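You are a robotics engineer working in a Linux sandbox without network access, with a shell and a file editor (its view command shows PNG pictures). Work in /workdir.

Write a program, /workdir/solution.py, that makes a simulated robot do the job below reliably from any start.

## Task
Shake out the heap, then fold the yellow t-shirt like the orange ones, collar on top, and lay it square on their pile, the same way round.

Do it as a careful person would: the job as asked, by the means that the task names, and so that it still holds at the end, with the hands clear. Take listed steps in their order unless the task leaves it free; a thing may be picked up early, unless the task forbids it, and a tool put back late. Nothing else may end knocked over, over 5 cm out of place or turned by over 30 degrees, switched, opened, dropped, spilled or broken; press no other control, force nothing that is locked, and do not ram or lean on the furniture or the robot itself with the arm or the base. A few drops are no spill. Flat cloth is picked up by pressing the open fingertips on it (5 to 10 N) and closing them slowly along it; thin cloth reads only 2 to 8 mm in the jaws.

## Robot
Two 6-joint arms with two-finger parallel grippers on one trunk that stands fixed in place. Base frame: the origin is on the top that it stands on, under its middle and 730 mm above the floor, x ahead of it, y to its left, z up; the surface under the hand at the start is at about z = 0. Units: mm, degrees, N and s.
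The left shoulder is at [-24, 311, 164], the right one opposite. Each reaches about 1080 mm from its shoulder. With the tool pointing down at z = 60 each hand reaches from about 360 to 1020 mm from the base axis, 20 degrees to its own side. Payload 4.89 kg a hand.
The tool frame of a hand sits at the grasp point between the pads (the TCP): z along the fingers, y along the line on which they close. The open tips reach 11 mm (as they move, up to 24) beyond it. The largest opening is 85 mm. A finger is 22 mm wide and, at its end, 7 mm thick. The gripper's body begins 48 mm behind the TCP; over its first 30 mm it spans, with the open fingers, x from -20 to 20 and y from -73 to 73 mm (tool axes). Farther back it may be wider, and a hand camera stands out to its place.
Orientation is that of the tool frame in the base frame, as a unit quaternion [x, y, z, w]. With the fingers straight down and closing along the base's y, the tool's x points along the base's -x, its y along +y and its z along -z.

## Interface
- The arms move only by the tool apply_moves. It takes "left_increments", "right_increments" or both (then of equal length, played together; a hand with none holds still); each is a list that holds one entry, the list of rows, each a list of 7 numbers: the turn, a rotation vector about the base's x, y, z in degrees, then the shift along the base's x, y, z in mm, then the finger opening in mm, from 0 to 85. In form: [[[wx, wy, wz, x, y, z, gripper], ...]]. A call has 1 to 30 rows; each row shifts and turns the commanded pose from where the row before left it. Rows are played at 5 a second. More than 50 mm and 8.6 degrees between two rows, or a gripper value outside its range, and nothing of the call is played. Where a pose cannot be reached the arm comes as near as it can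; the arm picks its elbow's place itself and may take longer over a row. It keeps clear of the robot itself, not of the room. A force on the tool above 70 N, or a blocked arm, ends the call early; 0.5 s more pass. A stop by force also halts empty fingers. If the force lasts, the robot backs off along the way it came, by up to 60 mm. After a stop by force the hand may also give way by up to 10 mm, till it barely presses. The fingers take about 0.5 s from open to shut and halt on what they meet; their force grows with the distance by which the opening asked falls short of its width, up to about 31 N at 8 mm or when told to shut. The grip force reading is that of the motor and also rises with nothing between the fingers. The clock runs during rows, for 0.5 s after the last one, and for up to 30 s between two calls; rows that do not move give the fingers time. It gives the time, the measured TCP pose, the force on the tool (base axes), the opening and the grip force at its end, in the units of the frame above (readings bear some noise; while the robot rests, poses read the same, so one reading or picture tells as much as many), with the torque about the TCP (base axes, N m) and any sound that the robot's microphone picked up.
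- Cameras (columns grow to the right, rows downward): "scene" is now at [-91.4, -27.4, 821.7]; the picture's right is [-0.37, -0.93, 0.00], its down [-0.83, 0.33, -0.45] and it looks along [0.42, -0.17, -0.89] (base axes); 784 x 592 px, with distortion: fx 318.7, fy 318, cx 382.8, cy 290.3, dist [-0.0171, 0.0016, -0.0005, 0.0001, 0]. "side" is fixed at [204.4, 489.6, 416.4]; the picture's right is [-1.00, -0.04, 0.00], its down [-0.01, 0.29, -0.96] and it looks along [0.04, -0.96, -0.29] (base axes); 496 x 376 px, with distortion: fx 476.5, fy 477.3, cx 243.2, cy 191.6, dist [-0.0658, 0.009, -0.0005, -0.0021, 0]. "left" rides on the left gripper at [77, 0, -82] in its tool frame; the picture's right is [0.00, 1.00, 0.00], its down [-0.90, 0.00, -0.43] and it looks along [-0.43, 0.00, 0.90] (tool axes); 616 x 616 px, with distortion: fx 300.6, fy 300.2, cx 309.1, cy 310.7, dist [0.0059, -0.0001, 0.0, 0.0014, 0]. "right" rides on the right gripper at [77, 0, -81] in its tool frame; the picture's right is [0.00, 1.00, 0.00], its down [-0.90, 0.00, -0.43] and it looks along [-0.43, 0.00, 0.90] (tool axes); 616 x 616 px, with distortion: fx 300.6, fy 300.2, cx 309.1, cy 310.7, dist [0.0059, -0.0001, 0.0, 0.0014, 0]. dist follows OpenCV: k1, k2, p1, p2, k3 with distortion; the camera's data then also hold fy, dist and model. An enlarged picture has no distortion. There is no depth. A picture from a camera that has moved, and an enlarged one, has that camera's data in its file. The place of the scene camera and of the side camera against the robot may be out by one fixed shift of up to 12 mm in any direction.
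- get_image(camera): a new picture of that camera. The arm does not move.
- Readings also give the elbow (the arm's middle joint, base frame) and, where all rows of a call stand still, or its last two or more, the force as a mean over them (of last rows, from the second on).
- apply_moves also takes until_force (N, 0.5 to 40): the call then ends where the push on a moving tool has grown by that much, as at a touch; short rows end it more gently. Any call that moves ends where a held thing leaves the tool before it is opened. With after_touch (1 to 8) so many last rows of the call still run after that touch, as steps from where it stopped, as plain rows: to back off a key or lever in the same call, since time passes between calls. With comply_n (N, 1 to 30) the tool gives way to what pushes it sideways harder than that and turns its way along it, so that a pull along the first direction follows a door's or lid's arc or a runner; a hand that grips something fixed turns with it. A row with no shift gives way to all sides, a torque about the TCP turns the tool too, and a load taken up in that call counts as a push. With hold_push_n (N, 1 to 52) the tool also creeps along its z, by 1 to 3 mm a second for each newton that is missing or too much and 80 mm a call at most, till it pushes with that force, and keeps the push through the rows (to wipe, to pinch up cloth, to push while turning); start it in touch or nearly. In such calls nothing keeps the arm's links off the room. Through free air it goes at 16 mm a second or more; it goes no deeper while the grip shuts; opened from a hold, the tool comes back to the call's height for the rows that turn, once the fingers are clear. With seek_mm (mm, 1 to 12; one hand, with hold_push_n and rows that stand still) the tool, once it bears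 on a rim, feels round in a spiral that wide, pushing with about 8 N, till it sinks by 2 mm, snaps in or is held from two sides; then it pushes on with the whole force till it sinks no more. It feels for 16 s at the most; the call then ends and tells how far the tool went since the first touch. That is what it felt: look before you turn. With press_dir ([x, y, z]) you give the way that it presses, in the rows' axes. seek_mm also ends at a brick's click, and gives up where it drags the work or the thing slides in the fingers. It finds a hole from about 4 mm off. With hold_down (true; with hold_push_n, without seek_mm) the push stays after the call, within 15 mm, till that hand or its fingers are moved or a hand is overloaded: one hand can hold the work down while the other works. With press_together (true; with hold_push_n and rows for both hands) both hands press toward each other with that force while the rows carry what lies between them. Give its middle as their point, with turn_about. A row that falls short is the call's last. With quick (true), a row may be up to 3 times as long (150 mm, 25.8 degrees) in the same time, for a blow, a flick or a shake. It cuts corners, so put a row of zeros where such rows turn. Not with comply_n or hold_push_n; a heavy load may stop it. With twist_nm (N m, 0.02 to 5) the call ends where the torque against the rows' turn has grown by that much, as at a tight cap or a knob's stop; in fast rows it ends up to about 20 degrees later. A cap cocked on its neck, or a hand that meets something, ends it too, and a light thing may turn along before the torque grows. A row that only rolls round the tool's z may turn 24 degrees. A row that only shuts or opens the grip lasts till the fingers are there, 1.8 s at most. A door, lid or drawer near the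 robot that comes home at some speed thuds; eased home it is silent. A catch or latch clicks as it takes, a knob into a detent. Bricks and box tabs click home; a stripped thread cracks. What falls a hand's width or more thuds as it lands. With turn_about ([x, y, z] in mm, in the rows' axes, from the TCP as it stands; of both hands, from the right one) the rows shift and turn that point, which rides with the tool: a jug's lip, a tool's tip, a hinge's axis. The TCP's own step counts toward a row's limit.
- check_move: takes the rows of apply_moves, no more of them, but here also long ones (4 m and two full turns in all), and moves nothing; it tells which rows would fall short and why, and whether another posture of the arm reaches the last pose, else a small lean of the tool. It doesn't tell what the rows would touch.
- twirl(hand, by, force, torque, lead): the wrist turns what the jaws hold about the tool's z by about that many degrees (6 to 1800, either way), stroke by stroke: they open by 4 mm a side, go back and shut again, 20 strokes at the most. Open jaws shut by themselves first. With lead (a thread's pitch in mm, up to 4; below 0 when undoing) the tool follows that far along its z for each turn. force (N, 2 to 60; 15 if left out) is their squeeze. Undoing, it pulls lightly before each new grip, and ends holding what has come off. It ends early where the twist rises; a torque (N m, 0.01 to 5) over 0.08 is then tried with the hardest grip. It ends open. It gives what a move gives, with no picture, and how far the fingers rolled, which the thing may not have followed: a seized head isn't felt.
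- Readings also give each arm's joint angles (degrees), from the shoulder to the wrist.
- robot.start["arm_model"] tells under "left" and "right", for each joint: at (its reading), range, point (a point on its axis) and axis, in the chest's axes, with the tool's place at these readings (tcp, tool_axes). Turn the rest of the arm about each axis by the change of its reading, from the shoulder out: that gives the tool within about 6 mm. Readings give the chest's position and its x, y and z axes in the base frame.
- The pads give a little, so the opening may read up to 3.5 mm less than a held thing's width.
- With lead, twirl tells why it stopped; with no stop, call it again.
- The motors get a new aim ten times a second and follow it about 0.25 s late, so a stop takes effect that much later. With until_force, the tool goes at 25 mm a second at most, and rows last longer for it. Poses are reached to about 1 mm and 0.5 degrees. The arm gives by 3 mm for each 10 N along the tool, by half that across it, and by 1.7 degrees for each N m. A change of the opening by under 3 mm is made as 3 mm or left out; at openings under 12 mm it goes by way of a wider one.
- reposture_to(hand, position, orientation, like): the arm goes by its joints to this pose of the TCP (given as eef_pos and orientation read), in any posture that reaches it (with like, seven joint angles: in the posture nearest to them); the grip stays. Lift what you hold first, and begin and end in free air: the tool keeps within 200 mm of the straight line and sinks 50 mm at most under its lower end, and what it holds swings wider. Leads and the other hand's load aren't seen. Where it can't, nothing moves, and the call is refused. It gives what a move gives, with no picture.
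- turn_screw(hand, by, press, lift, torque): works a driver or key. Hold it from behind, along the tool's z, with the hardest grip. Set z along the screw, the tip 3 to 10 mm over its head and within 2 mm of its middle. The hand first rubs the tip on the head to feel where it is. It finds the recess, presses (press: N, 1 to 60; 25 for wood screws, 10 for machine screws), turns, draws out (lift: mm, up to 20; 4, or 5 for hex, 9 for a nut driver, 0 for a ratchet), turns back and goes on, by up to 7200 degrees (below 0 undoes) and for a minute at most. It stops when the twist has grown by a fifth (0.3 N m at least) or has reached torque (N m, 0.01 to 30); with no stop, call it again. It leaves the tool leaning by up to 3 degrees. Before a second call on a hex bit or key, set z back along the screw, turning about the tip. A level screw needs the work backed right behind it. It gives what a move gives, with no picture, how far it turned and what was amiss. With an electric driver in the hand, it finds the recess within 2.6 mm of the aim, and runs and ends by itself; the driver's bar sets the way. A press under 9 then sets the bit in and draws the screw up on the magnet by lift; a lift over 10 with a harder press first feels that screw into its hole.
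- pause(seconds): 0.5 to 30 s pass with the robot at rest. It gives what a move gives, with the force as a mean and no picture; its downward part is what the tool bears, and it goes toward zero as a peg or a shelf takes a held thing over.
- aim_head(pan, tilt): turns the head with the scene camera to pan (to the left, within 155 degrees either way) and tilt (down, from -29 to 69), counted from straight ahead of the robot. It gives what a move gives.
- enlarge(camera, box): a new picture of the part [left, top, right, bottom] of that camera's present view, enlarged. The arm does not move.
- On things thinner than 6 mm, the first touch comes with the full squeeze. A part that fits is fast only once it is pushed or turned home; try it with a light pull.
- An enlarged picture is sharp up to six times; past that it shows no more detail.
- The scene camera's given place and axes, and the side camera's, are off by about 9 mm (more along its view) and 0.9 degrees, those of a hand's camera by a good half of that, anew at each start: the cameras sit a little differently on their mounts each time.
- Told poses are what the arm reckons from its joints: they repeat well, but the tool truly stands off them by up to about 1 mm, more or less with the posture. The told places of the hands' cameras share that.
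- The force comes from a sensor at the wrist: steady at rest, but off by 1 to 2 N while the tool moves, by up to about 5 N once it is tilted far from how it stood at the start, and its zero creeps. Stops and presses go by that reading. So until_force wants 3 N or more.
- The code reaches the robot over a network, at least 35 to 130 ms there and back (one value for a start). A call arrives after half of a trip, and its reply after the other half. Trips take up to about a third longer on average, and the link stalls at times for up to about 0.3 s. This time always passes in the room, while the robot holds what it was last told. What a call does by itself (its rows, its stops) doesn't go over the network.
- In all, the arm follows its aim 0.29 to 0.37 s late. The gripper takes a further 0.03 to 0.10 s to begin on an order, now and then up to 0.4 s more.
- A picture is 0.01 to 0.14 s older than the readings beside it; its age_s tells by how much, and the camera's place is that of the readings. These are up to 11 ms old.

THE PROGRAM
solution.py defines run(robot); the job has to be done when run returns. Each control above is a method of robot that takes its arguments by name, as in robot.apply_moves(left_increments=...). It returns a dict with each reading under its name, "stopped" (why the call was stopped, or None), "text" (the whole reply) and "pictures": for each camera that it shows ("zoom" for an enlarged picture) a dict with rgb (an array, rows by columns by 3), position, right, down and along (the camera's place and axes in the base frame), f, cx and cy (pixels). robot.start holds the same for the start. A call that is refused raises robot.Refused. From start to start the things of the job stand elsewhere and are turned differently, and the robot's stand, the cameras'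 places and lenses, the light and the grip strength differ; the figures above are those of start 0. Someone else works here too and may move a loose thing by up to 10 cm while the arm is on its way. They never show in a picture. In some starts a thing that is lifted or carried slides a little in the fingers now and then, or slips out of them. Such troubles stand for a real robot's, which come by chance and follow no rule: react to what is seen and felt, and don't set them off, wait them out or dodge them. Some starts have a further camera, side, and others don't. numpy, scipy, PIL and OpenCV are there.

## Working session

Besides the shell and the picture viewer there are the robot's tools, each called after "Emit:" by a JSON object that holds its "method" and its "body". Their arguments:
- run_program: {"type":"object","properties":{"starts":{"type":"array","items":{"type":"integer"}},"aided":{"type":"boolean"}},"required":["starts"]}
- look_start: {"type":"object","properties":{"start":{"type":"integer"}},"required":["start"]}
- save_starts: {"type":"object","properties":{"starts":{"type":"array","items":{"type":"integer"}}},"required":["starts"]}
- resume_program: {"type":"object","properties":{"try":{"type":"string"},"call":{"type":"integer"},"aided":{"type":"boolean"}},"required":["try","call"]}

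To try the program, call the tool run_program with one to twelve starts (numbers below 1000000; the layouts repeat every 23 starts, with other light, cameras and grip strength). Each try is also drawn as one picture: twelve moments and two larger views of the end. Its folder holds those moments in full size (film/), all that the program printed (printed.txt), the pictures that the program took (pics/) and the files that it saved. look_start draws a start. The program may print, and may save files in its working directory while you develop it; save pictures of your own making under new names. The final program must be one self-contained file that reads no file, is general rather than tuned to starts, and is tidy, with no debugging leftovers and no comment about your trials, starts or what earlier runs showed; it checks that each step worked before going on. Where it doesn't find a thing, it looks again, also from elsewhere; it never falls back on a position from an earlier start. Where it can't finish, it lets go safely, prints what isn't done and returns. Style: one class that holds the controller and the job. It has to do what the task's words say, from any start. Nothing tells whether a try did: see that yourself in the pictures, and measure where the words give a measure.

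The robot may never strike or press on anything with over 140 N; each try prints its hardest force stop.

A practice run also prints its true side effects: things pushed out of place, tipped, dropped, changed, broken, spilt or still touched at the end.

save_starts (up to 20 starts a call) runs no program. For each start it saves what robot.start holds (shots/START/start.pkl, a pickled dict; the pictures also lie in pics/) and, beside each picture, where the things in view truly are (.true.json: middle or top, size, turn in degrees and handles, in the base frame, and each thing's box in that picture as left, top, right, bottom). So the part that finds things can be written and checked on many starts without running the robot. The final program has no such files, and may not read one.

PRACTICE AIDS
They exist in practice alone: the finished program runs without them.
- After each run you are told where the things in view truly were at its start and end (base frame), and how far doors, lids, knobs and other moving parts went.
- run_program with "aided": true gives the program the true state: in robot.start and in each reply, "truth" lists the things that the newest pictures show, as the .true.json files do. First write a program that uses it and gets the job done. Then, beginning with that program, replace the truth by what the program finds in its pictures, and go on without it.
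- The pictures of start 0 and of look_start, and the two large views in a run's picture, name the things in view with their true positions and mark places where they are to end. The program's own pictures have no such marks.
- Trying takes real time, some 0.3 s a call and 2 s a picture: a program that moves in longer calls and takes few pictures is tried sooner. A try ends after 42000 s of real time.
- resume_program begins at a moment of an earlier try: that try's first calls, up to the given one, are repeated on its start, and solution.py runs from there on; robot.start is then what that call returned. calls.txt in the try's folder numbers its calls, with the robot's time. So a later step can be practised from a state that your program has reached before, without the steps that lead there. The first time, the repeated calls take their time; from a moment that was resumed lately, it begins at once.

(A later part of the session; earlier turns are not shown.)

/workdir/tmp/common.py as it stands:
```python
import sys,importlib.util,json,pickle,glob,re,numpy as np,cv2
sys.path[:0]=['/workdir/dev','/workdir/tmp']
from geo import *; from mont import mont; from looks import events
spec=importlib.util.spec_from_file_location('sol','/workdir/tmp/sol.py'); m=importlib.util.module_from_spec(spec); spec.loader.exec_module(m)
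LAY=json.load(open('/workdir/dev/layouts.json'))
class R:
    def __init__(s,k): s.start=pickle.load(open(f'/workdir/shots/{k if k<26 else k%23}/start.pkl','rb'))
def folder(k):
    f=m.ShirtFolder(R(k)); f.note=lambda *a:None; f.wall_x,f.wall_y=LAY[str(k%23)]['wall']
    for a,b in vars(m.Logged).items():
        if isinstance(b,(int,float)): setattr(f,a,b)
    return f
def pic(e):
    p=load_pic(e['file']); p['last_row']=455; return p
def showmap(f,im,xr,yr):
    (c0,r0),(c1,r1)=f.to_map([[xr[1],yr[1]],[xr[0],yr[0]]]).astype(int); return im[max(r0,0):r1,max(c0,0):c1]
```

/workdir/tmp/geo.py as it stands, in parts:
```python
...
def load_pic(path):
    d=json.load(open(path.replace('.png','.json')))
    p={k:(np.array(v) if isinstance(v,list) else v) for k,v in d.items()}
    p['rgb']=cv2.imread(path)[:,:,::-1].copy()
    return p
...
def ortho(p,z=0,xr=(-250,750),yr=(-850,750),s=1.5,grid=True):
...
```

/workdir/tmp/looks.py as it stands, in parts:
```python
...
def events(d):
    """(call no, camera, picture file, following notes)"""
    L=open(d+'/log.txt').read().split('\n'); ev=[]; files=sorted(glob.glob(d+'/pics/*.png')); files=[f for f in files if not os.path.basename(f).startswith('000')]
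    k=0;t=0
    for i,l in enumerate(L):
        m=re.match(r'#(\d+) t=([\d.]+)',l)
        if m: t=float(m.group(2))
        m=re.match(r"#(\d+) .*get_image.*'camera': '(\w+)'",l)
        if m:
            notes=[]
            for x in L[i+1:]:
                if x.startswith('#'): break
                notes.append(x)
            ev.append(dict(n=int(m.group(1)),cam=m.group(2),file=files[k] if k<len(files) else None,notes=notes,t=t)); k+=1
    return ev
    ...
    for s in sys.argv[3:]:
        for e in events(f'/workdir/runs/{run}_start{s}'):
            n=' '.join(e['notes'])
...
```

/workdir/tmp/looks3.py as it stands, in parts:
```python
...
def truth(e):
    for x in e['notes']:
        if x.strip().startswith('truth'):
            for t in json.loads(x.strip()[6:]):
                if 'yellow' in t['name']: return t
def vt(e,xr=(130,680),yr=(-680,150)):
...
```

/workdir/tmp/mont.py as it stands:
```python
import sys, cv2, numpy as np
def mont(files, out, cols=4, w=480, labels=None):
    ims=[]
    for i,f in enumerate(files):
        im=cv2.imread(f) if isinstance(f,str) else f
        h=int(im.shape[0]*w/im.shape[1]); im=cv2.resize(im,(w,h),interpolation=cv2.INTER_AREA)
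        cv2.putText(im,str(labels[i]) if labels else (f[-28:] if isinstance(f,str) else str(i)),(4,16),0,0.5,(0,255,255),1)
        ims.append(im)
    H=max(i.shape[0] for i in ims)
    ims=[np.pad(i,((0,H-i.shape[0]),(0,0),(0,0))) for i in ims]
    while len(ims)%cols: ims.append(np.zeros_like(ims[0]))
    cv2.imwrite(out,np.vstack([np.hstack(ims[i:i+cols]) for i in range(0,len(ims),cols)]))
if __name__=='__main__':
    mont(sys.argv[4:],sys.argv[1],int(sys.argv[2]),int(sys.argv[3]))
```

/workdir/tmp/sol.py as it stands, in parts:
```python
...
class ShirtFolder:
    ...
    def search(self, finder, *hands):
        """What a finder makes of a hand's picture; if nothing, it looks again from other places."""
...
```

View /workdir/tmp/m1.png

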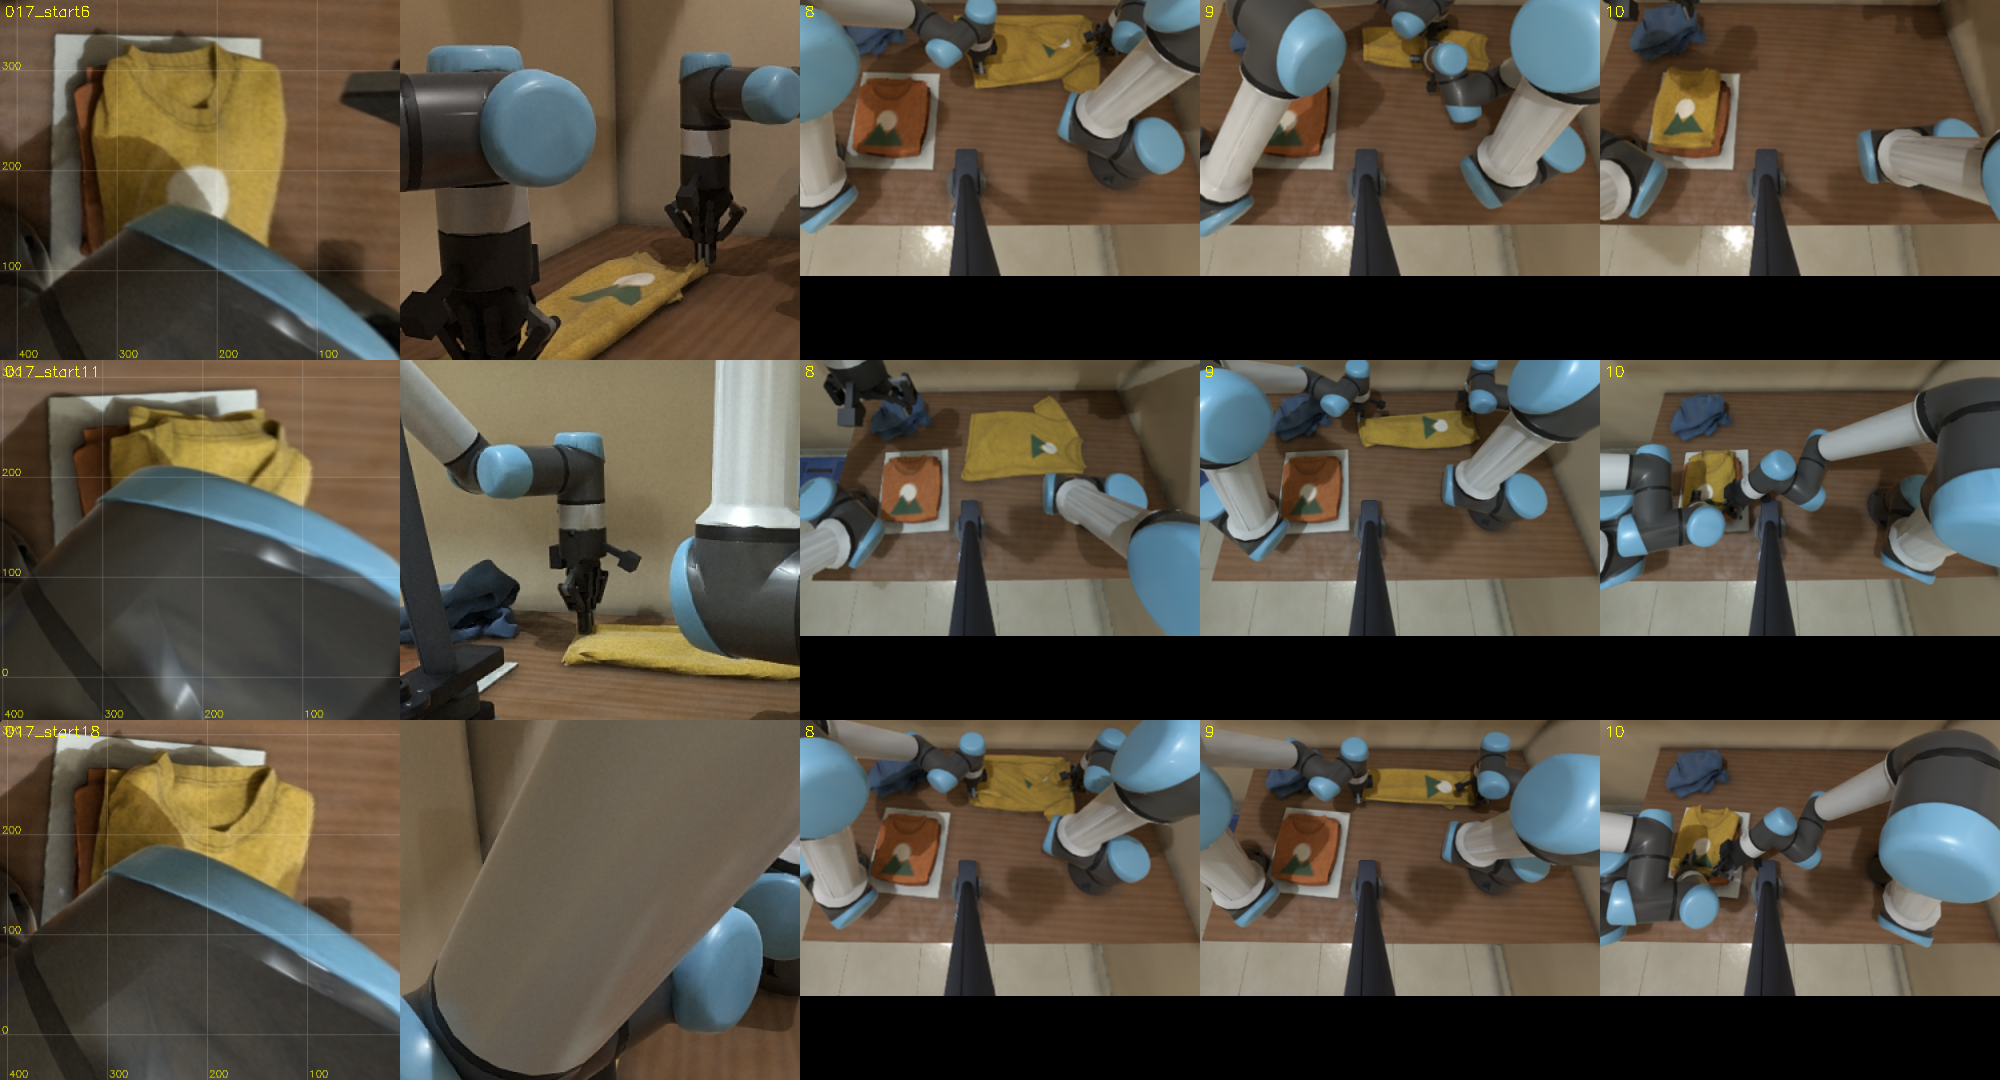

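```bash
cd /workdir/tmp; cat > fin2.py <<'E'
from common import *
ims=[];lab=[]
for d in sys.argv[1:]:
    ev=events('/workdir/runs/'+d)
    for e in ev:
        n=' '.join(e['notes'])
        if e['file'] and re.search(r'(^| )box \[',n):
            b=[x for x in e['notes'] if x.startswith('box')][0]; px,py=eval(b[4:b.index(']')+1])
            ims.append(ortho(load_pic(e['file']),9,(px-200,px+200),(py-290,py+290),1.0)); lab.append(d+' strip')
        if e['file'] and 'packet' in n:
            pl=[x for x in open('/workdir/runs/'+d+'/log.txt') if x.startswith('pile')][-1]; px,py=eval(pl[5:pl.index(']')+1])
            ims+=[ortho(load_pic(e['file']),60,(px-170,px+170),(py-190,py+190),0.7)]; lab+=[d]
mont(ims,'/workdir/tmp/m1.png',4,490,lab)
E
python3 fin2.py 017_start6 017_start11 017_start18; for s in 6 11 18; do grep truth ../runs/017_start$s/log.txt | tail -1; done; cat looks.py | head -40
```

```text
   truth [{"name":"yellow t-shirt","centre":[199.0,224.0,63.0],"corners":[[98.0,307.0,73.0],[93.0,142.0,65.0],[307.0,140.0,64.0],[316.0,304.0,61.0]],"top_z":86.0,"own_corners":[[312.0,225.0,52.0],[296.0,192.0,54.0],[248.0,281.0,65.0],[250.0,173.0,63.0]],"lies_open":0.24,"neck":[323.0,243.0,52.0]},{"name":"folded orange t-shirt","centre":[193.0,220.0,37.0],"size":[215.0,244.0,21.0],"yaw":-90.0,"tilt":0,"foot_top_z":[27.0,47.0]},{"name":"folded orange t-shirt","centre":[190.0,212.0,16.0],"size":[215.0,244.0,21.0],"yaw":-92.0,"tilt":0,"foot_top_z":[4.0,28.0]}]
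   truth [{"name":"yellow t-shirt","centre":[139.0,203.0,64.0],"corners":[[36.0,292.0,65.0],[42.0,121.0,61.0],[272.0,138.0,57.0],[240.0,291.0,55.0]],"top_z":91.0,"own_corners":[[261.0,183.0,51.0],[257.0,212.0,65.0],[140.0,272.0,53.0],[179.0,177.0,73.0]],"lies_open":0.22,"neck":[259.0,197.0,71.0]},{"name":"folded orange t-shirt","centre":[140.0,208.0,37.0],"size":[215.0,244.0,21.0],"yaw":-86.0,"tilt":0,"foot_top_z":[27.0,47.0]},{"name":"folded orange t-shirt","centre":[141.0,202.0,16.0],"size":[215.0,244.0,21.0],"yaw":-89.0,"tilt":0,"foot_top_z":[4.0,28.0]}]
   truth [{"name":"yellow t-shirt","centre":[139.0,209.0,62.0],"corners":[[24.0,143.0,57.0],[237.0,101.0,70.0],[259.0,287.0,59.0],[39.0,304.0,80.0]],"top_z":83.0,"own_corners":[[255.0,213.0,52.0],[244.0,147.0,59.0],[196.0,265.0,74.0],[183.0,149.0,70.0]],"lies_open":0.24,"neck":[262.0,198.0,54.0]},{"name":"folded orange t-shirt","centre":[135.0,210.0,37.0],"size":[215.0,244.0,21.0],"yaw":-94.0,"tilt":0,"foot_top_z":[27.0,47.0]},{"name":"folded orange t-shirt","centre":[133.0,199.0,16.0],"size":[215.0,244.0,21.0],"yaw":-96.0,"tilt":0,"foot_top_z":[4.0,28.0]}]
import sys,re,glob,os,numpy as np,cv2
sys.path.insert(0,'/workdir/tmp')
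from geo import *; from mont import mont
def events(d):
    """(call no, camera, picture file, following notes)"""
    L=open(d+'/log.txt').read().split('\n'); ev=[]; files=sorted(glob.glob(d+'/pics/*.png')); files=[f for f in files if not os.path.basename(f).startswith('000')]
    k=0;t=0
    for i,l in enumerate(L):
        m=re.match(r'#(\d+) t=([\d.]+)',l)
        if m: t=float(m.group(2))
        m=re.match(r"#(\d+) .*get_image.*'camera': '(\w+)'",l)
        if m:
            notes=[]
            for x in L[i+1:]:
                if x.startswith('#'): break
                notes.append(x)
            ev.append(dict(n=int(m.group(1)),cam=m.group(2),file=files[k] if k<len(files) else None,notes=notes,t=t)); k+=1
    return ev
def view(e,xr=(80,680),yr=(-680,200),z=4):
    im=ortho(load_pic(e['file']),z,xr,yr,1.6)
    for x in e['notes']:
        if x.startswith('pinch'):
            for h,p in eval(x[6:]).items(): cv2.circle(im,(int((yr[1]-p[1])/1.6),int((xr[1]-p[0])/1.6)),7,(0,0,255) if h=='right' else (255,0,0),2)
    return im
if __name__=='__main__':
    run=sys.argv[1]; kind=sys.argv[2]; ims=[];lab=[]
    for s in sys.argv[3:]:
        for e in events(f'/workdir/runs/{run}_start{s}'):
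            n=' '.join(e['notes'])
            if e['file'] and (('L' in kind and re.search('match|box',n)) or ('T' in kind and 'trailing' in n)):
                ims.append(view(e)); m=re.search(r'match (\d+)',n); lab.append(f"{s} t{e['t']:.0f} "+(m.group(1) if m else 'tr'))
    mont(ims,'/workdir/tmp/m1.png',5,390,lab)
```

View /workdir/tmp/m1.png

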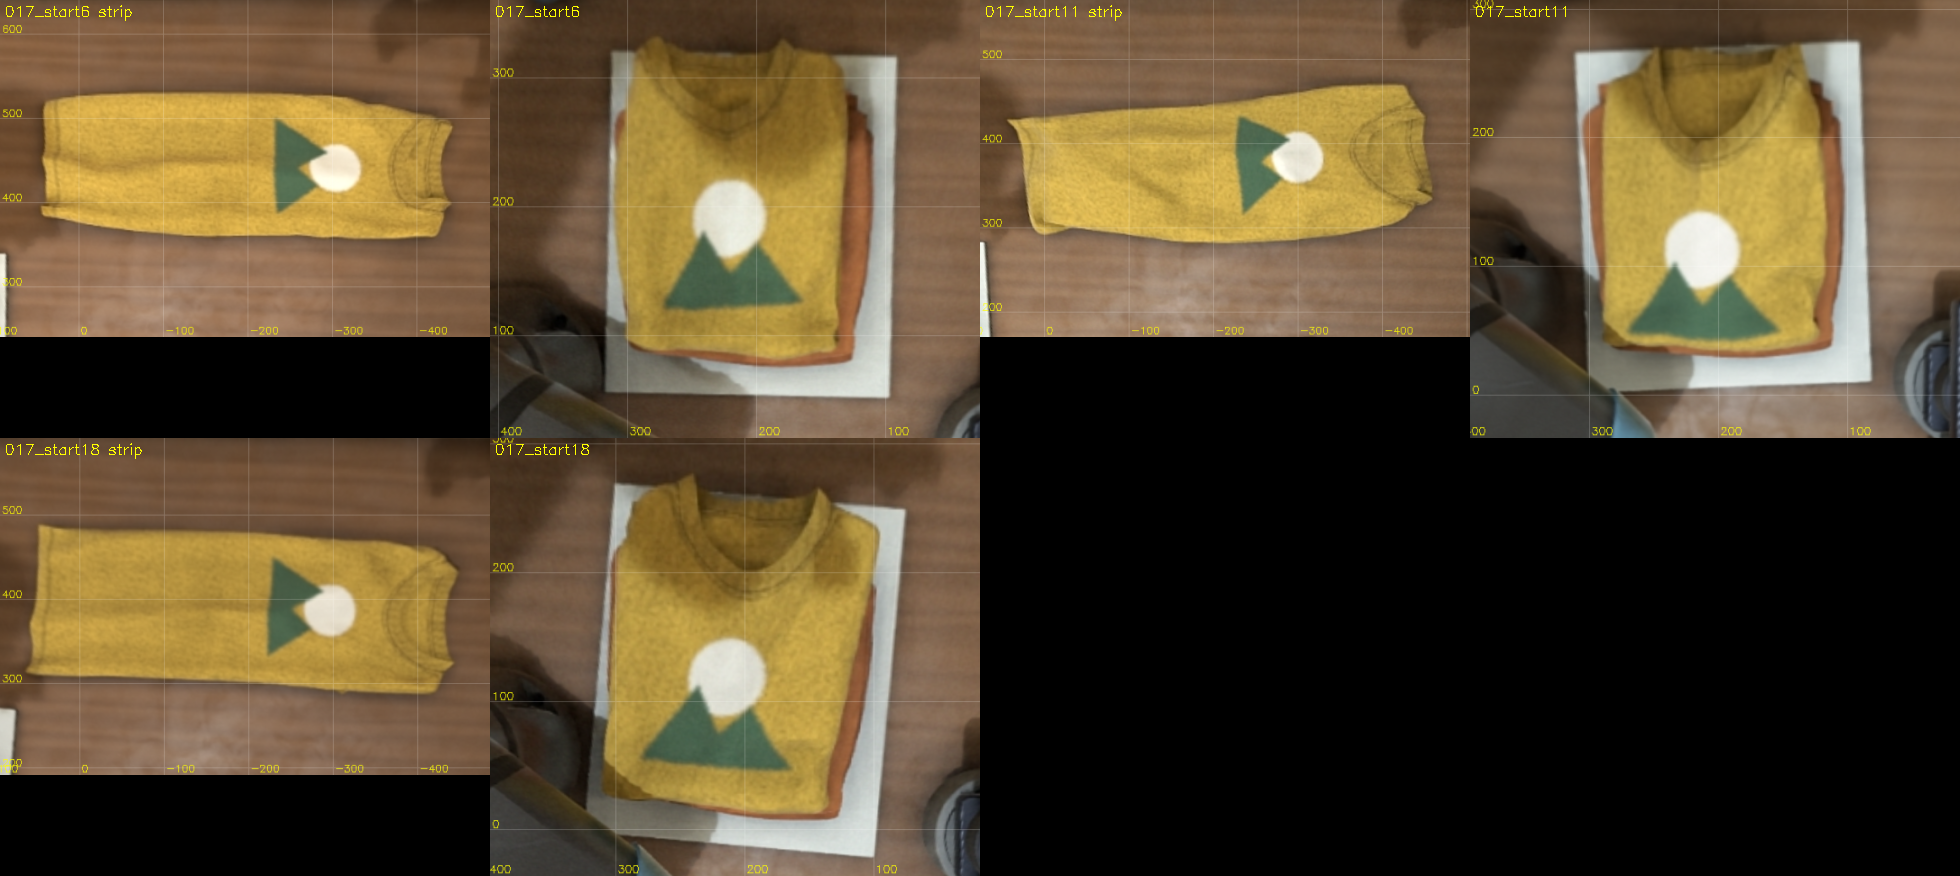

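```bash
cd /workdir/tmp; cat > looks4.py <<'E'
from looks3 import *
run=sys.argv[1]; cols=int(sys.argv[2]); ims=[];lab=[]
for s in sys.argv[3:]:
    for e in events(f'/workdir/runs/{run}_start{s}'):
        n=' '.join(e['notes'])
        if e['file'] and e['t']>20 and re.search('match|box',n):
            m=re.search(r'match (-?\d+)',n); t=truth(e)
            ims.append(vt(e)); lab.append(f"{s} t{e['t']:.0f} "+('M'+m.group(1) if m else 'box')+(f" o{t.get('lies_open')}" if t else ''))
mont(ims,'/workdir/tmp/m1.png',cols,1960//cols,lab)
E
python3 looks4.py 017 6 0 2 5 9 13 17 20 6 11 18 1 4
```

```text
(no output)
```

View /workdir/tmp/m1.png

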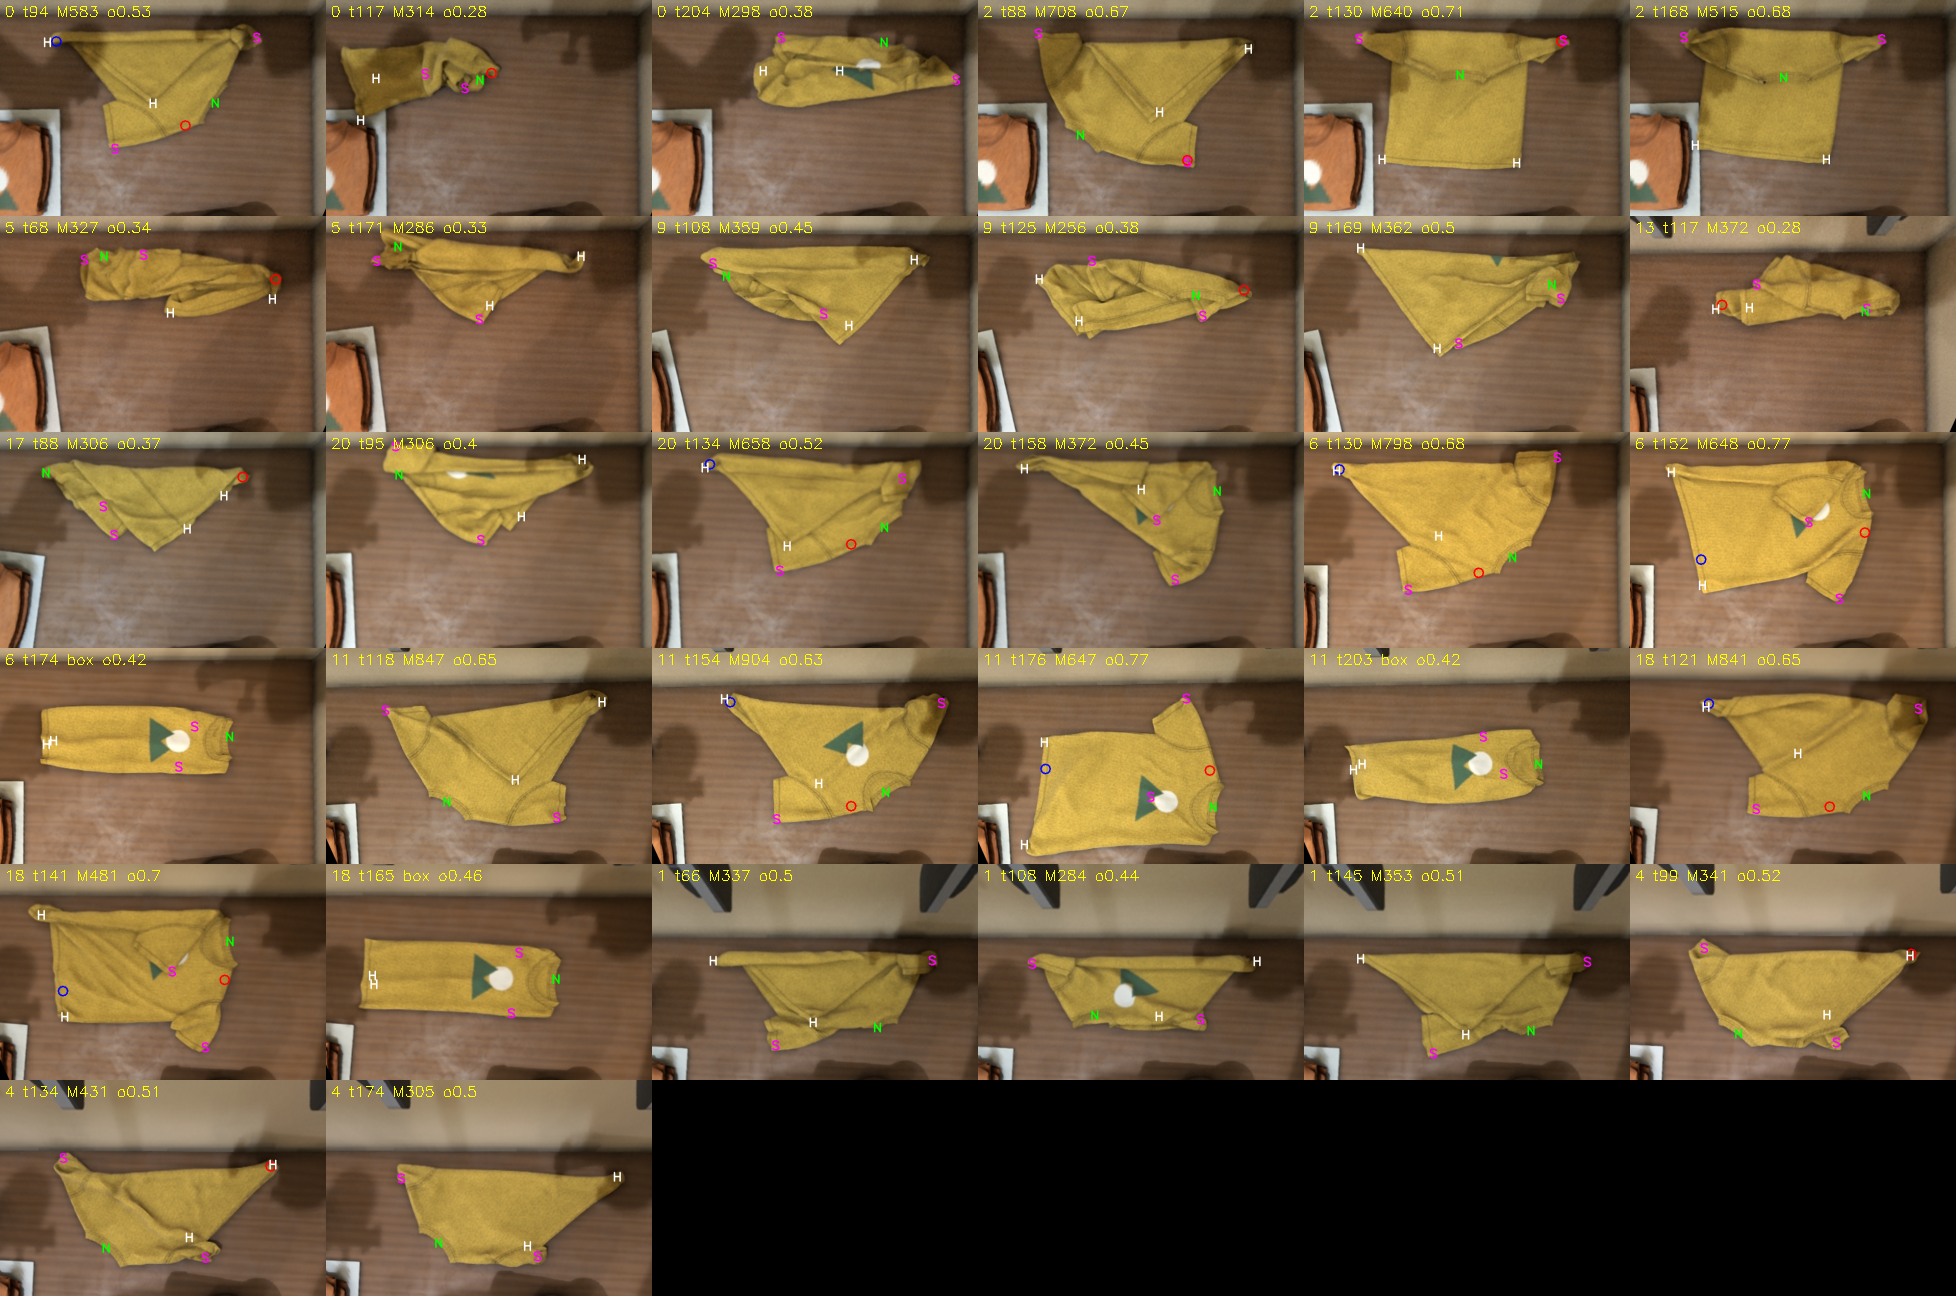

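```bash
cd /workdir/tmp; cat plan2.py; cat ../dev/layouts.json | head -c 2500; echo; python3 - <<'E'
import pickle
s=pickle.load(open('/workdir/shots/0/start.pkl','rb'))
print(s['arm_model']['right']['range'] if 'range' in s['arm_model']['right'] else s['arm_model']['right'])
E
cat ../dev/mock.py | head -80
```

```text
from late2 import *
for s in sys.argv[1:]:
  for ang in (-90,):
    r=Mock(int(s)); f=m.Exp(r); notes=[]; f.plans.clear()
    f.note=lambda *a: notes.append(' '.join(str(np.round(x,1).tolist() if isinstance(x,(np.ndarray,float,np.floating)) else x) for x in a))
    out=''
    try:
        f.survey(); half=f.fold_lines()["right"]-3
        place(r,np.array([r.wx-np.clip(r.wx-420,80,115)-half,f.work_y()-12*np.sign(ang)*-1]),ang,half); f.sides_folded=True
        f.plans.clear(); done=f.next_step(); P=max(f.plans,key=lambda p:len(p['left'])); L,Rr=np.array(P['left']),np.array(P['right'])
        line=np.degrees(np.arctan2(*(L-Rr)[:,1::-1].T)); U=np.c_[np.cos(np.radians(line)),np.sin(np.radians(line))]
        idx=[0,5,9,13,-9,-6,-4,-1]
        for h,A,sd in(('L',L,1),('R',Rr,-1)):
            out+=f"\n     {h} in {np.round(-sd*(A[idx,4:6]*U[idx]).sum(1)).astype(int).tolist()} fwd {np.round((A[idx,4]*U[idx,1]-A[idx,5]*U[idx,0])).astype(int).tolist()} skew {np.round((A[idx,3]-line[idx]+90)%180-90).astype(int).tolist()}"
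        f.measure=lambda *a:(f.pile[0],f.pile[1],f.pile[2]+[12,8],np.zeros((2,2)),np.zeros(2)); f.check_pile()
    except m.Trouble as e: notes.append('TROUBLE '+str(e))
    print(s,ang,*[n.strip()[:100].replace('np.float64','') for n in notes if n.startswith(('TROU','      tight','waist','reach'))],out,sep=' | ',flush=True)
{"0": {"wall": [650.0, -660.0], "heap": [283.0, -137.0], "type": "A", "pile": [248.0, 127.0, 2.0]}, "1": {"wall": [500.0, -710.0], "heap": [113.0, -169.0], "type": "B", "pile": [65, 215, -2]}, "2": {"wall": [650.0, -660.0], "heap": [263.0, -119.0], "type": "B", "pile": [274.0, 109.0, 2.0]}, "3": {"wall": [650.0, -660.0], "heap": [263.0, -119.0], "type": "B", "pile": [232.0, 190.0, 0.0]}, "4": {"wall": [500.0, -710.0], "heap": [113.0, -169.0], "type": "B", "pile": [60, 200, 0]}, "5": {"wall": [650.0, -660.0], "heap": [283.0, -137.0], "type": "A", "pile": [241.0, 142.0, 8.0]}, "6": {"wall": [650.0, -660.0], "heap": [283.0, -137.0], "type": "A", "pile": [193, 220, 0]}, "7": {"wall": [650.0, -660.0], "heap": [263.0, -119.0], "type": "B", "pile": [207, 169, 3]}, "8": {"wall": [650.0, -660.0], "heap": [263.0, -119.0], "type": "B", "pile": [230.0, 216.0, -4.0]}, "9": {"wall": [650.0, -660.0], "heap": [283.0, -137.0], "type": "A", "pile": [226, 205, 15]}, "10": {"wall": [650.0, -660.0], "heap": [283.0, -137.0], "type": "A", "pile": [244.0, 128.0, 0.0]}, "11": {"wall": [600.0, -710.0], "heap": [233.0, -187.0], "type": "A", "pile": [135, 210, 3]}, "12": {"wall": [650.0, -660.0], "heap": [283.0, -137.0], "type": "A", "pile": [237, 152, 2]}, "13": {"wall": [600.0, -610.0], "heap": [233.0, -87.0], "type": "A", "pile": [160, 215, 3]}, "14": {"wall": [650.0, -660.0], "heap": [283.0, -137.0], "type": "A", "pile": [267.0, 136.0, -1.0]}, "15": {"wall": [650.0, -660.0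], "heap": [283.0, -137.0], "type": "A", "pile": [217, 193, 3]}, "16": {"wall": [650.0, -660.0], "heap": [283.0, -137.0], "type": "A", "pile": [225.0, 174.0, 1.0]}, "17": {"wall": [650.0, -660.0], "heap": [263.0, -119.0], "type": "B", "pile": [236.0, 183.0, -6.0]}, "18": {"wall": [600.0, -710.0], "heap": [213.0, -169.0], "type": "B", "pile": [140, 210, 0]}, "19": {"wall": [600.0, -710.0], "heap": [233.0, -187.0], "type": "A", "pile": [140, 210, 0]}, "20": {"wall": [650.0, -660.0], "heap": [263.0, -119.0], "type": "B", "pile": [218.0, 207.0, 4.0]}, "21": {"wall": [600.0, -610.0], "heap": [213.0, -69.0], "type": "B", "pile": [160, 215, 0]}, "22": {"wall": [650.0, -610.0], "heap": [283.0, -87.0], "type": "A", "pile": [219.0, 180.0, 9.0]}}
[[-170.0, 170.0], [-95.0, 112.0], [0.0, 0.0], [2.0, 164.0], [-66.0, 273.0], [-170.0, 170.0], [-175.0, 175.0]]
"""Rough local stand-in for the robot: PBD single-sheet cloth, flat-shaded pictures. Only for catching bugs."""
import numpy as np, cv2, pickle, json, time, os, math
from scipy.spatial.transform import Rotation as Rot
import sys; sys.path.insert(0,'/workdir/tmp')
from geo import project, ray
HALF=[(0,0),(168,0),(175,286),(216,266),(279,352),(220,400),(156,436),(74,468),(60,481),(0,471)]
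POLY=np.array(HALF+[(-a,b) for a,b in HALF[::-1][1:-1]],np.float32)
class Refused(Exception): pass
class Cloth:
    def __init__(s,h=22.):
        from scipy.spatial import Delaunay
        pts=[]
        for a,b in zip(POLY,np.roll(POLY,-1,0)):
            n=max(1,round(np.linalg.norm(b-a)/h)); pts+=[a+(b-a)*i/n for i in range(n)]
        for j,v in enumerate(np.arange(0,500,h*.866)):
            for u in np.arange(-300,300,h)+h/2*(j%2):
                if cv2.pointPolygonTest(POLY,(float(u),float(v)),True)>h*.55: pts.append((u,v))
        s.uv=np.array(pts,float); T=Delaunay(s.uv).simplices
        ar=lambda t:(s.uv[t[1]]-s.uv[t[0]])[0]*(s.uv[t[2]]-s.uv[t[0]])[1]-(s.uv[t[1]]-s.uv[t[0]])[1]*(s.uv[t[2]]-s.uv[t[0]])[0]
        s.T=np.array([t if ar(t)>0 else t[::-1] for t in T if cv2.pointPolygonTest(POLY,tuple(map(float,s.uv[t].mean(0))),True)>1])
        E={}
        for t in s.T:
            for i in range(3): E.setdefault(tuple(sorted((t[i],t[(i+1)%3]))),[]).append(t[(i+2)%3])
        s.E=np.array(list(E)); s.L=np.linalg.norm(s.uv[s.E[:,0]]-s.uv[s.E[:,1]],axis=1)
        import scipy.sparse as sp
        n=len(s.uv); m=len(s.E)
        s.D=sp.csr_matrix((np.r_[np.ones(m),-np.ones(m)],(np.r_[np.arange(m),np.arange(m)],np.r_[s.E[:,0],s.E[:,1]])),shape=(m,n))
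        r=[];c=[];v=[];k=0
        for e,o in E.items():
            if len(o)==2:
                ids=[*e,*o]; w=np.linalg.svd(np.vstack([s.uv[ids].T-s.uv[ids].mean(0)[:,None],np.ones(4)]))[2][-1]
                r+=[k]*4;c+=ids;v+=list(w);k+=1
        B=sp.csr_matrix((v,(r,c)),shape=(k,n)); s.K=(B.T@B).tocsr()
        s.mu=0.7; s.damp=0.975; s.dt=1/100; s.ks=60.; s.kb=0.25; s.pins={}; s.fac={}
        s.key=[int(np.argmin(np.linalg.norm(s.uv-p,axis=1))) for p in [(-168,0),(168,0),(-279,352),(279,352),(0,471)]]
        s.layer=np.zeros(n); s.t=0
    def solver(s,ids):
        import scipy.sparse as sp, scipy.sparse.linalg as sl
        k=tuple(ids)
        if k not in s.fac:
            d=np.ones(len(s.uv)); d[list(ids)]+=300
            s.fac={k:sl.splu((sp.diags(d)+s.ks*s.D.T@s.D+s.kb*s.K).tocsc())}
        return s.fac[k]
    def step(s,targets,floor,wx,wy):
        s.t+=s.dt; x0=s.x; s.v*=s.damp; s.v[:,2]-=9810*s.dt
        y=x0+s.v*s.dt; ids=[i for h in s.pins for i in s.pins[h][0]]; S=s.solver(ids); x=y.copy(); f=floor(x0)+2
        ext=np.zeros_like(x) if not hasattr(s,'ext') else s.ext
        for it in range(6):
            d=s.D@x; d*=(s.L/np.maximum(np.linalg.norm(d,axis=1),1e-6))[:,None]
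            rhs=y+s.ks*(s.D.T@d)+ext
            for h,(I,off) in s.pins.items(): rhs[I]+=300*(targets[h]+off)
            x=S.solve(rhs)
            ext[:,2]=np.maximum(ext[:,2]+(f-x[:,2]),0)
            t=ext[:,:2]-(x-x0)[:,:2]; n=np.linalg.norm(t,axis=1); ext[:,:2]=t*np.minimum(1,s.mu*ext[:,2]/np.maximum(n,1e-9))[:,None]
        s.ext=ext; x[:,0]=np.minimum(x[:,0],wx-2); x[:,1]=np.maximum(x[:,1],wy+2); x[:,2]=np.maximum(x[:,2],f-3)
        s.v=(x-x0)/s.dt; s.x=x; up=x[:,2]>f+12; s.layer[up]=s.t
class Mock:
    Refused=Refused
    def __init__(s,start,out=None,aided=True,seed=0,slips=()):
        s.out=out; s.aided=aided; s.n=0; s.rng=np.random.default_rng(seed+start); s.slips=list(slips)
        if out: os.makedirs(out,exist_ok=True); os.system(f'rm -f {out}/*.png')
        s.start=pickle.load(open(f'/workdir/shots/{start}/start.pkl','rb')); st=s.start
        s.L=json.load(open('/workdir/dev/layouts.json'))[str(start%23)]
        s.wx,s.wy=s.L['wall']; s.p={};s.R={};s.g={};s.mount={}; s.clock=0.
        for h in('left','right'):
            s.p[h]=np.array(st[h+'_eef_pos']); s.R[h]=Rot.from_quat(st[h+'_orientation']).as_matrix(); s.g[h]=85.
            c=st['pictures'][h]; s.mount[h]={k:s.R[h].T@(c[k]-(s.p[h] if k=='position' else 0)) for k in('position','right','down','along')}
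        c=s.c=Cloth(); hc=np.array(s.L['heap']); a=s.rng.uniform(0,6.28)
        q=(c.uv-[0,235])@np.array([[np.cos(a),np.sin(a)],[-np.sin(a),np.cos(a)]])
        c.x=np.c_[q*0.38+hc,45+40*np.sin(q[:,0]/22)*np.cos(q[:,1]/25)]; c.v=np.zeros_like(c.x); s.asleep=True; s.rest=0
        s.F={h:np.zeros(3) for h in s.p}
        if aided: s.start['truth']=s.truth()
    def floor(s,x):
        px,py,a=s.L['pile']; a=np.radians(a); d=x[:,:2]-[px,py]; u=d@[np.cos(a),np.sin(a)]; v=d@[-np.sin(a),np.cos(a)]
        return 47*np.clip(np.minimum(135-abs(u),120-abs(v))/14,0,1)
    def truth(s):
        c=s.c; k=c.x[c.key].round().tolist(); px,py,a=s.L['pile']
        return [dict(name='yellow t-shirt',centre=c.x.mean(0).round().tolist(),own_corners=k[:4],neck=k[4],lies_open=0.5),dict(name='folded orange t-shirt',centre=[px,py,37],yaw=a-90,size=[215,244,21])]
    def tip(s,h): return s.p[h]+24*s.R[h][:,2]
    def read(s,stopped=None):
```

```bash
cd /workdir/tmp; cat late2.py; sed -n 80,167p ../dev/mock.py; cat ../dev/runmock.py; python3 - <<'E'
import json,glob
for s in (0,1,2,6,9,11,13,22):
    t=json.load(open(glob.glob(f'/workdir/shots/{s}/pics/*scene*.true.json')[0]))
    t=t if isinstance(t,list) else t.get('things',t)
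    print(s,[(x['name'],x.get('centre'),x.get('corners') or x.get('size')) for x in t if 'blue' in x['name'] or 'other' in x['name']], [x['name'] for x in t])
E
```

```text
import sys,importlib.util,json,numpy as np,cv2
sys.path[:0]=['/workdir/dev','/workdir/tmp']
from mock import Mock
from mont import mont
spec=importlib.util.spec_from_file_location('sol','/workdir/tmp/sol.py'); m=importlib.util.module_from_spec(spec); spec.loader.exec_module(m)
def draw(r,y0=400):
    c=r.c; im=np.full((330,520,3),90,np.uint8); s=2.2
    P=lambda x:np.stack([(y0-x[...,1])/s,(700-x[...,0])/s],-1)
    px,py,a=r.L['pile']; a=np.radians(a); M=np.array([[np.cos(a),np.sin(a)],[-np.sin(a),np.cos(a)]])
    cv2.fillPoly(im,[P(np.array([(115,103),(115,-103),(-115,-103),(-115,103)])@M+[px,py]).astype(np.int32)],(60,120,210))
    X=c.x[c.T]; up=np.cross(X[:,1]-X[:,0],X[:,2]-X[:,0])[:,2]>0; mm=c.uv[c.T].mean(1)
    for t in np.argsort(c.layer[c.T].mean(1)*1e3+X[...,2].mean(1)):
        col=(70,200,230) if up[t] else (40,140,170)
        if up[t] and np.hypot(mm[t,0],mm[t,1]-338)<30: col=(255,255,255)
        cv2.fillConvexPoly(im,P(X[t]).astype(np.int32),col)
    return im
def place(r,mid,ang,fold=None,kb=.05,mu=.7,damp=.965):
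    c=r.c; uv=c.uv.copy(); c.kb=kb;c.mu=mu;c.damp=damp; z=np.full(len(uv),4.)
    if fold:
        o=np.abs(uv[:,0])>fold; uv[o,0]=np.sign(uv[o,0])*(2*fold-np.abs(uv[o,0])); z[o]=2
    a=np.radians(ang); c.x=np.c_[mid+np.outer(uv[:,1]-240,[np.cos(a),np.sin(a)])+np.outer(uv[:,0],[np.sin(a),-np.cos(a)]),z]; c.v*=0; c.layer[:]=z*1e-3
def go(start,ang,mode,**var):
    r=Mock(start); f=m.Exp(r); f.wall_x,f.wall_y=r.wx,r.wy; notes=[]
    f.note=lambda *a: notes.append(' '.join(str(np.round(x,1).tolist() if isinstance(x,(np.ndarray,float,np.floating)) else x) for x in a))
    for k,v in var.items(): setattr(f,k,v)
    f.go_and_look(); f.locate_pile(); ims=[]
    if mode=='strip': place(r,np.array([r.wx-95-f.half_width(),f.work_y()]),ang,f.half_width()); f.sides_folded=True
    else: place(r,np.array([r.wx-290,f.work_y()]),ang)
    for k in range(2):
        try: done=f.next_step()
        except m.Trouble as e: notes.append('TROUBLE '+str(e)); break
        f.go_and_look(); ims.append(draw(r))
        if done: break
    while len(ims)<2: ims.append(np.zeros((330,520,3),np.uint8))
    print(start,ang,round(r.clock),*[n[:130] for n in notes if n.startswith(('TROU','      tight','box','hold','==','span'))],sep='\n   ')
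    return ims
if __name__=='__main__':
    ims=[];lab=[]
    for s in sys.argv[2:]:
        for ang in (90,-90):
            ims+=go(int(s),ang,sys.argv[1])[:1 if sys.argv[1]=='strip' else 2]; lab+=[f'{s} {ang}']*(1 if sys.argv[1]=='strip' else 2)
    mont(ims,'/workdir/tmp/m1.png',4,400,lab)
    def read(s,stopped=None):
        r=dict(stopped=stopped,text='',clock=round(s.clock,1),pictures={})
        for h in s.p:
            r[h+'_eef_pos']=s.p[h].round(1).tolist(); r[h+'_orientation']=Rot.from_matrix(s.R[h]).as_quat().round(3).tolist(); r[h+'_force']=s.F[h].tolist()
            r[h+'_finger_gap']=max(s.g[h],3.5) if h in s.c.pins else s.g[h]; r[h+'_grasp_force']=20. if s.g[h]<1 else 0.
        return r
    def sim(s,T,a=None):
        c=s.c; b={h:s.tip(h) for h in s.p}; a=a or b; n=round(T/c.dt); s.clock+=T
        if c.pins: s.asleep=False; s.rest=0
        if s.asleep: return
        for i in range(n): c.step({h:a[h]+(b[h]-a[h])*(i+1)/n for h in b},s.floor,s.wx,s.wy)
        s.rest+=T
        if s.rest>1.2: s.asleep=True; c.v*=0
    def apply_moves(s,left_increments=None,right_increments=None,quick=False,until_force=None,hold_push_n=None,press_dir=None,**kw):
        rows={h:np.array(r[0],float) for h,r in(('left',left_increments),('right',right_increments)) if r is not None}
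        n={len(r) for r in rows.values()}; k=3 if quick else 1
        assert len(n)==1 and 1<=max(n)<=30 and not(quick and hold_push_n)
        for r in rows.values():
            assert np.isfinite(r).all()
            if np.linalg.norm(r[:,:3],axis=1).max()>8.6*k or np.linalg.norm(r[:,3:6],axis=1).max()>50*k or r[:,6].min()<0 or r[:,6].max()>85: raise Refused('row too long')
        stopped=None; c=s.c
        for i in range(max(n)):
            a={h:s.tip(h) for h in s.p}; T=0.2
            for h,r in rows.items():
                s.p[h]=s.p[h]+r[i,3:6]; R=Rot.from_rotvec(r[i,:3],degrees=True).as_matrix(); s.R[h]=R@s.R[h]
                if h in c.pins: c.pins[h]=(c.pins[h][0],c.pins[h][1]@R.T)
                if hold_push_n: s.p[h][2]-=np.clip(s.tip(h)[2]-s.floor(s.tip(h)[None])[0]-2,0,4)
                if until_force: T=max(T,np.linalg.norm(r[i,3:6])/25)
                if r[i,6]<1 and s.g[h]>=1:
                    t=s.tip(h); d=c.x-t; I=np.where((np.hypot(d[:,0],d[:,1])<21)&(d[:,2]>-(25 if t[2]<100 else 10))&(d[:,2]<60))[0]
                    if len(I): c.pins[h]=(I,d[I]*[1,1,0])
                if r[i,6]>8: c.pins.pop(h,None)
                if not r[i,:6].any() and r[i,6]!=s.g[h]: T=0.5
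                s.g[h]=r[i,6]
            s.sim(T,a)
            if s.slips and s.clock>s.slips[0] and c.pins and c.x[:,2].max()>150:
                s.slips.pop(0); c.pins.pop(list(c.pins)[0]); stopped='the held thing left the tool'; break
            if until_force and len(c.pins)==2:
                (I,o),(J,p)=c.pins['left'],c.pins['right']
                if (np.linalg.norm(c.x[I][:,None]-c.x[J],axis=-1)-np.linalg.norm(c.uv[I][:,None]-c.uv[J],axis=-1)).max()>4: stopped='touch'; break
        s.sim(0.5); s.n+=1
        return s.read(stopped)
    def pause(s,seconds): s.sim(seconds); s.n+=1; return s.read()
    def aim_head(s,pan,tilt): s.sim(1.); s.n+=1; return s.read()
    def check_move(s,**k): return s.read()
    def render(s,cam):
        p=dict(s.start['pictures'][cam])
        if cam in s.p:
            for k,v in s.mount[cam].items(): p[k]=s.R[cam]@v+(s.p[cam] if k=='position' else 0)
        H,W=p['rgb'].shape[:2]; im=np.zeros((H,W,3),np.uint8); im[:]=(150,130,100)
        def poly(P,col,sub=1):
            P=np.array(P,float)
            if sub>1: P=np.vstack([a+(b-a)*np.arange(sub)[:,None]/sub for a,b in zip(P,np.roll(P,-1,0))])
            q=P-p['position']; z=q@p['along']; P=P[z>0.35*np.linalg.norm(q,axis=1)]
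            if len(P)>2: cv2.fillPoly(im,[(project(p,P)*8).astype(np.int32)],col,shift=3)
        for i in range(8):
            for j in range(12):
                x0,y0=s.wx-93.75*i,s.wy+100*j; poly([(x0,y0,0),(x0-94,y0,0),(x0-94,y0+100,0),(x0,y0+100,0)],(125,92,72))
        px,py,a=s.L['pile']; a=np.radians(a); M=np.array([[np.cos(a),np.sin(a)],[-np.sin(a),np.cos(a)]])
        def pp(P,z,col): poly(np.c_[np.array(P)@M+[px,py],np.full(len(P),z)],col,6)
        box=lambda a,b:[(a,b),(a,-b),(-a,-b),(-a,b)]; circ=lambda x,y,r:[(x+r*np.cos(t),y+r*np.sin(t)) for t in np.arange(0,6.28,.4)]
        pp(box(150,125),6,(215,215,215))
        for z in(10,20,30,40): pp(box(115,103),z,(205,125,78))
        pp(circ(-10,0,30),45,(240,238,235)); pp([(-20,0),(-90,55),(-90,-55)],45,(85,112,90))
        for z,r in((0,125),(60,90),(110,40)): poly([(*q,z) for q in circ(s.wx-148,s.wy+993,r)],(70,90,130))
        c=s.c; X=c.x[c.T]; nrm=np.cross(X[:,1]-X[:,0],X[:,2]-X[:,0]); front=((p['position']-X[:,0])*nrm).sum(1)>0
        fl=s.floor(c.x); order=np.argsort(np.maximum((c.x[:,2]-fl)[c.T].mean(1),12)*1e3+c.layer[c.T].mean(1))
        U=(project(p,c.x)*8).astype(np.int32); ok=((c.x-p['position'])@p['along']>30)[c.T].all(1); m=c.uv[c.T].mean(1)
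        for t in order:
            if not ok[t]: continue
            col=(190,160,72)
            if front[t]:
                if np.hypot(m[t,0],m[t,1]-338)<30: col=(240,238,235)
                elif 267<m[t,1]<335-abs(m[t,0])*1.15: col=(85,112,90)
            cv2.fillConvexPoly(im,U[c.T[t]],col,shift=3)
        for h in s.p:
            for k in np.arange(8,260,14):
                for side in(-1,1):
                    q=s.tip(h)-s.R[h][:,2]*(k+(10 if s.g[h]>70 else 0))+s.R[h][:,1]*side*((s.g[h]/2+5) if k<90 else 15); z=(q-p['position'])@p['along']
                    if z>45: cv2.circle(im,tuple(project(p,q).astype(int).tolist()),int(p['f']*(9 if k<100 else 30)/z),(35,34,33),-1)
        p['rgb']=np.clip(im+s.rng.normal(0,2,im.shape),0,255).astype(np.uint8); return p
    def get_image(s,camera):
        p=s.render(camera); s.n+=1; s.clock+=0.1; r=s.read(); r['pictures']={camera:p}
        if s.aided: r['truth']=s.truth()
        if s.out: cv2.imwrite(f'{s.out}/{s.n:03d}_{camera}.png',p['rgb'][:,:,::-1])
        return r
    def enlarge(s,camera,box):
        r=s.get_image(camera); r['pictures']={'zoom':r['pictures'][camera]}; return r
import sys,os,importlib.util,time
sys.path[:0]=['/workdir/dev','/workdir/tmp']
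from mock import Mock
spec=importlib.util.spec_from_file_location('sol',sys.argv[1]); m=importlib.util.module_from_spec(spec); spec.loader.exec_module(m)
for a in sys.argv[2:]:
    s,_,seed=a.partition(':'); out=f'/workdir/tmp/mock{s}'; r=Mock(int(s),out,seed=int(seed or 0)); os.chdir(out)
    if os.path.exists('log.txt'): os.remove('log.txt')
    t=time.time(); print(a,end=' '); m.run(r); print('   real',round(time.time()-t),'clock',round(r.clock))
0 [] ['yellow t-shirt', 'folded orange t-shirt', 'folded orange t-shirt', 'laundry board']
1 [('blue shorts', [352.0, 283.0, 33.0], [[234.0, 345.0, 10.0], [317.0, 162.0, 1.0], [473.0, 309.0, 1.0], [367.0, 417.0, 7.0]])] ['yellow t-shirt', 'blue shorts']
2 [('blue shorts', [502.0, 333.0, 33.0], [[384.0, 395.0, 10.0], [467.0, 212.0, 1.0], [623.0, 359.0, 1.0], [517.0, 467.0, 7.0]])] ['yellow t-shirt', 'folded orange t-shirt', 'folded orange t-shirt', 'laundry board', 'blue shorts']
6 [] ['yellow t-shirt']
9 [] ['yellow t-shirt']
11 [('blue shorts', [452.0, 283.0, 33.0], [[334.0, 345.0, 10.0], [417.0, 162.0, 1.0], [573.0, 309.0, 1.0], [467.0, 417.0, 7.0]])] ['yellow t-shirt', 'blue shorts']
13 [] ['yellow t-shirt']
22 [('blue shorts', [502.0, 383.0, 33.0], [[384.0, 445.0, 10.0], [467.0, 262.0, 1.0], [623.0, 409.0, 1.0], [517.0, 517.0, 7.0]])] ['yellow t-shirt', 'blue shorts', 'folded orange t-shirt']
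```

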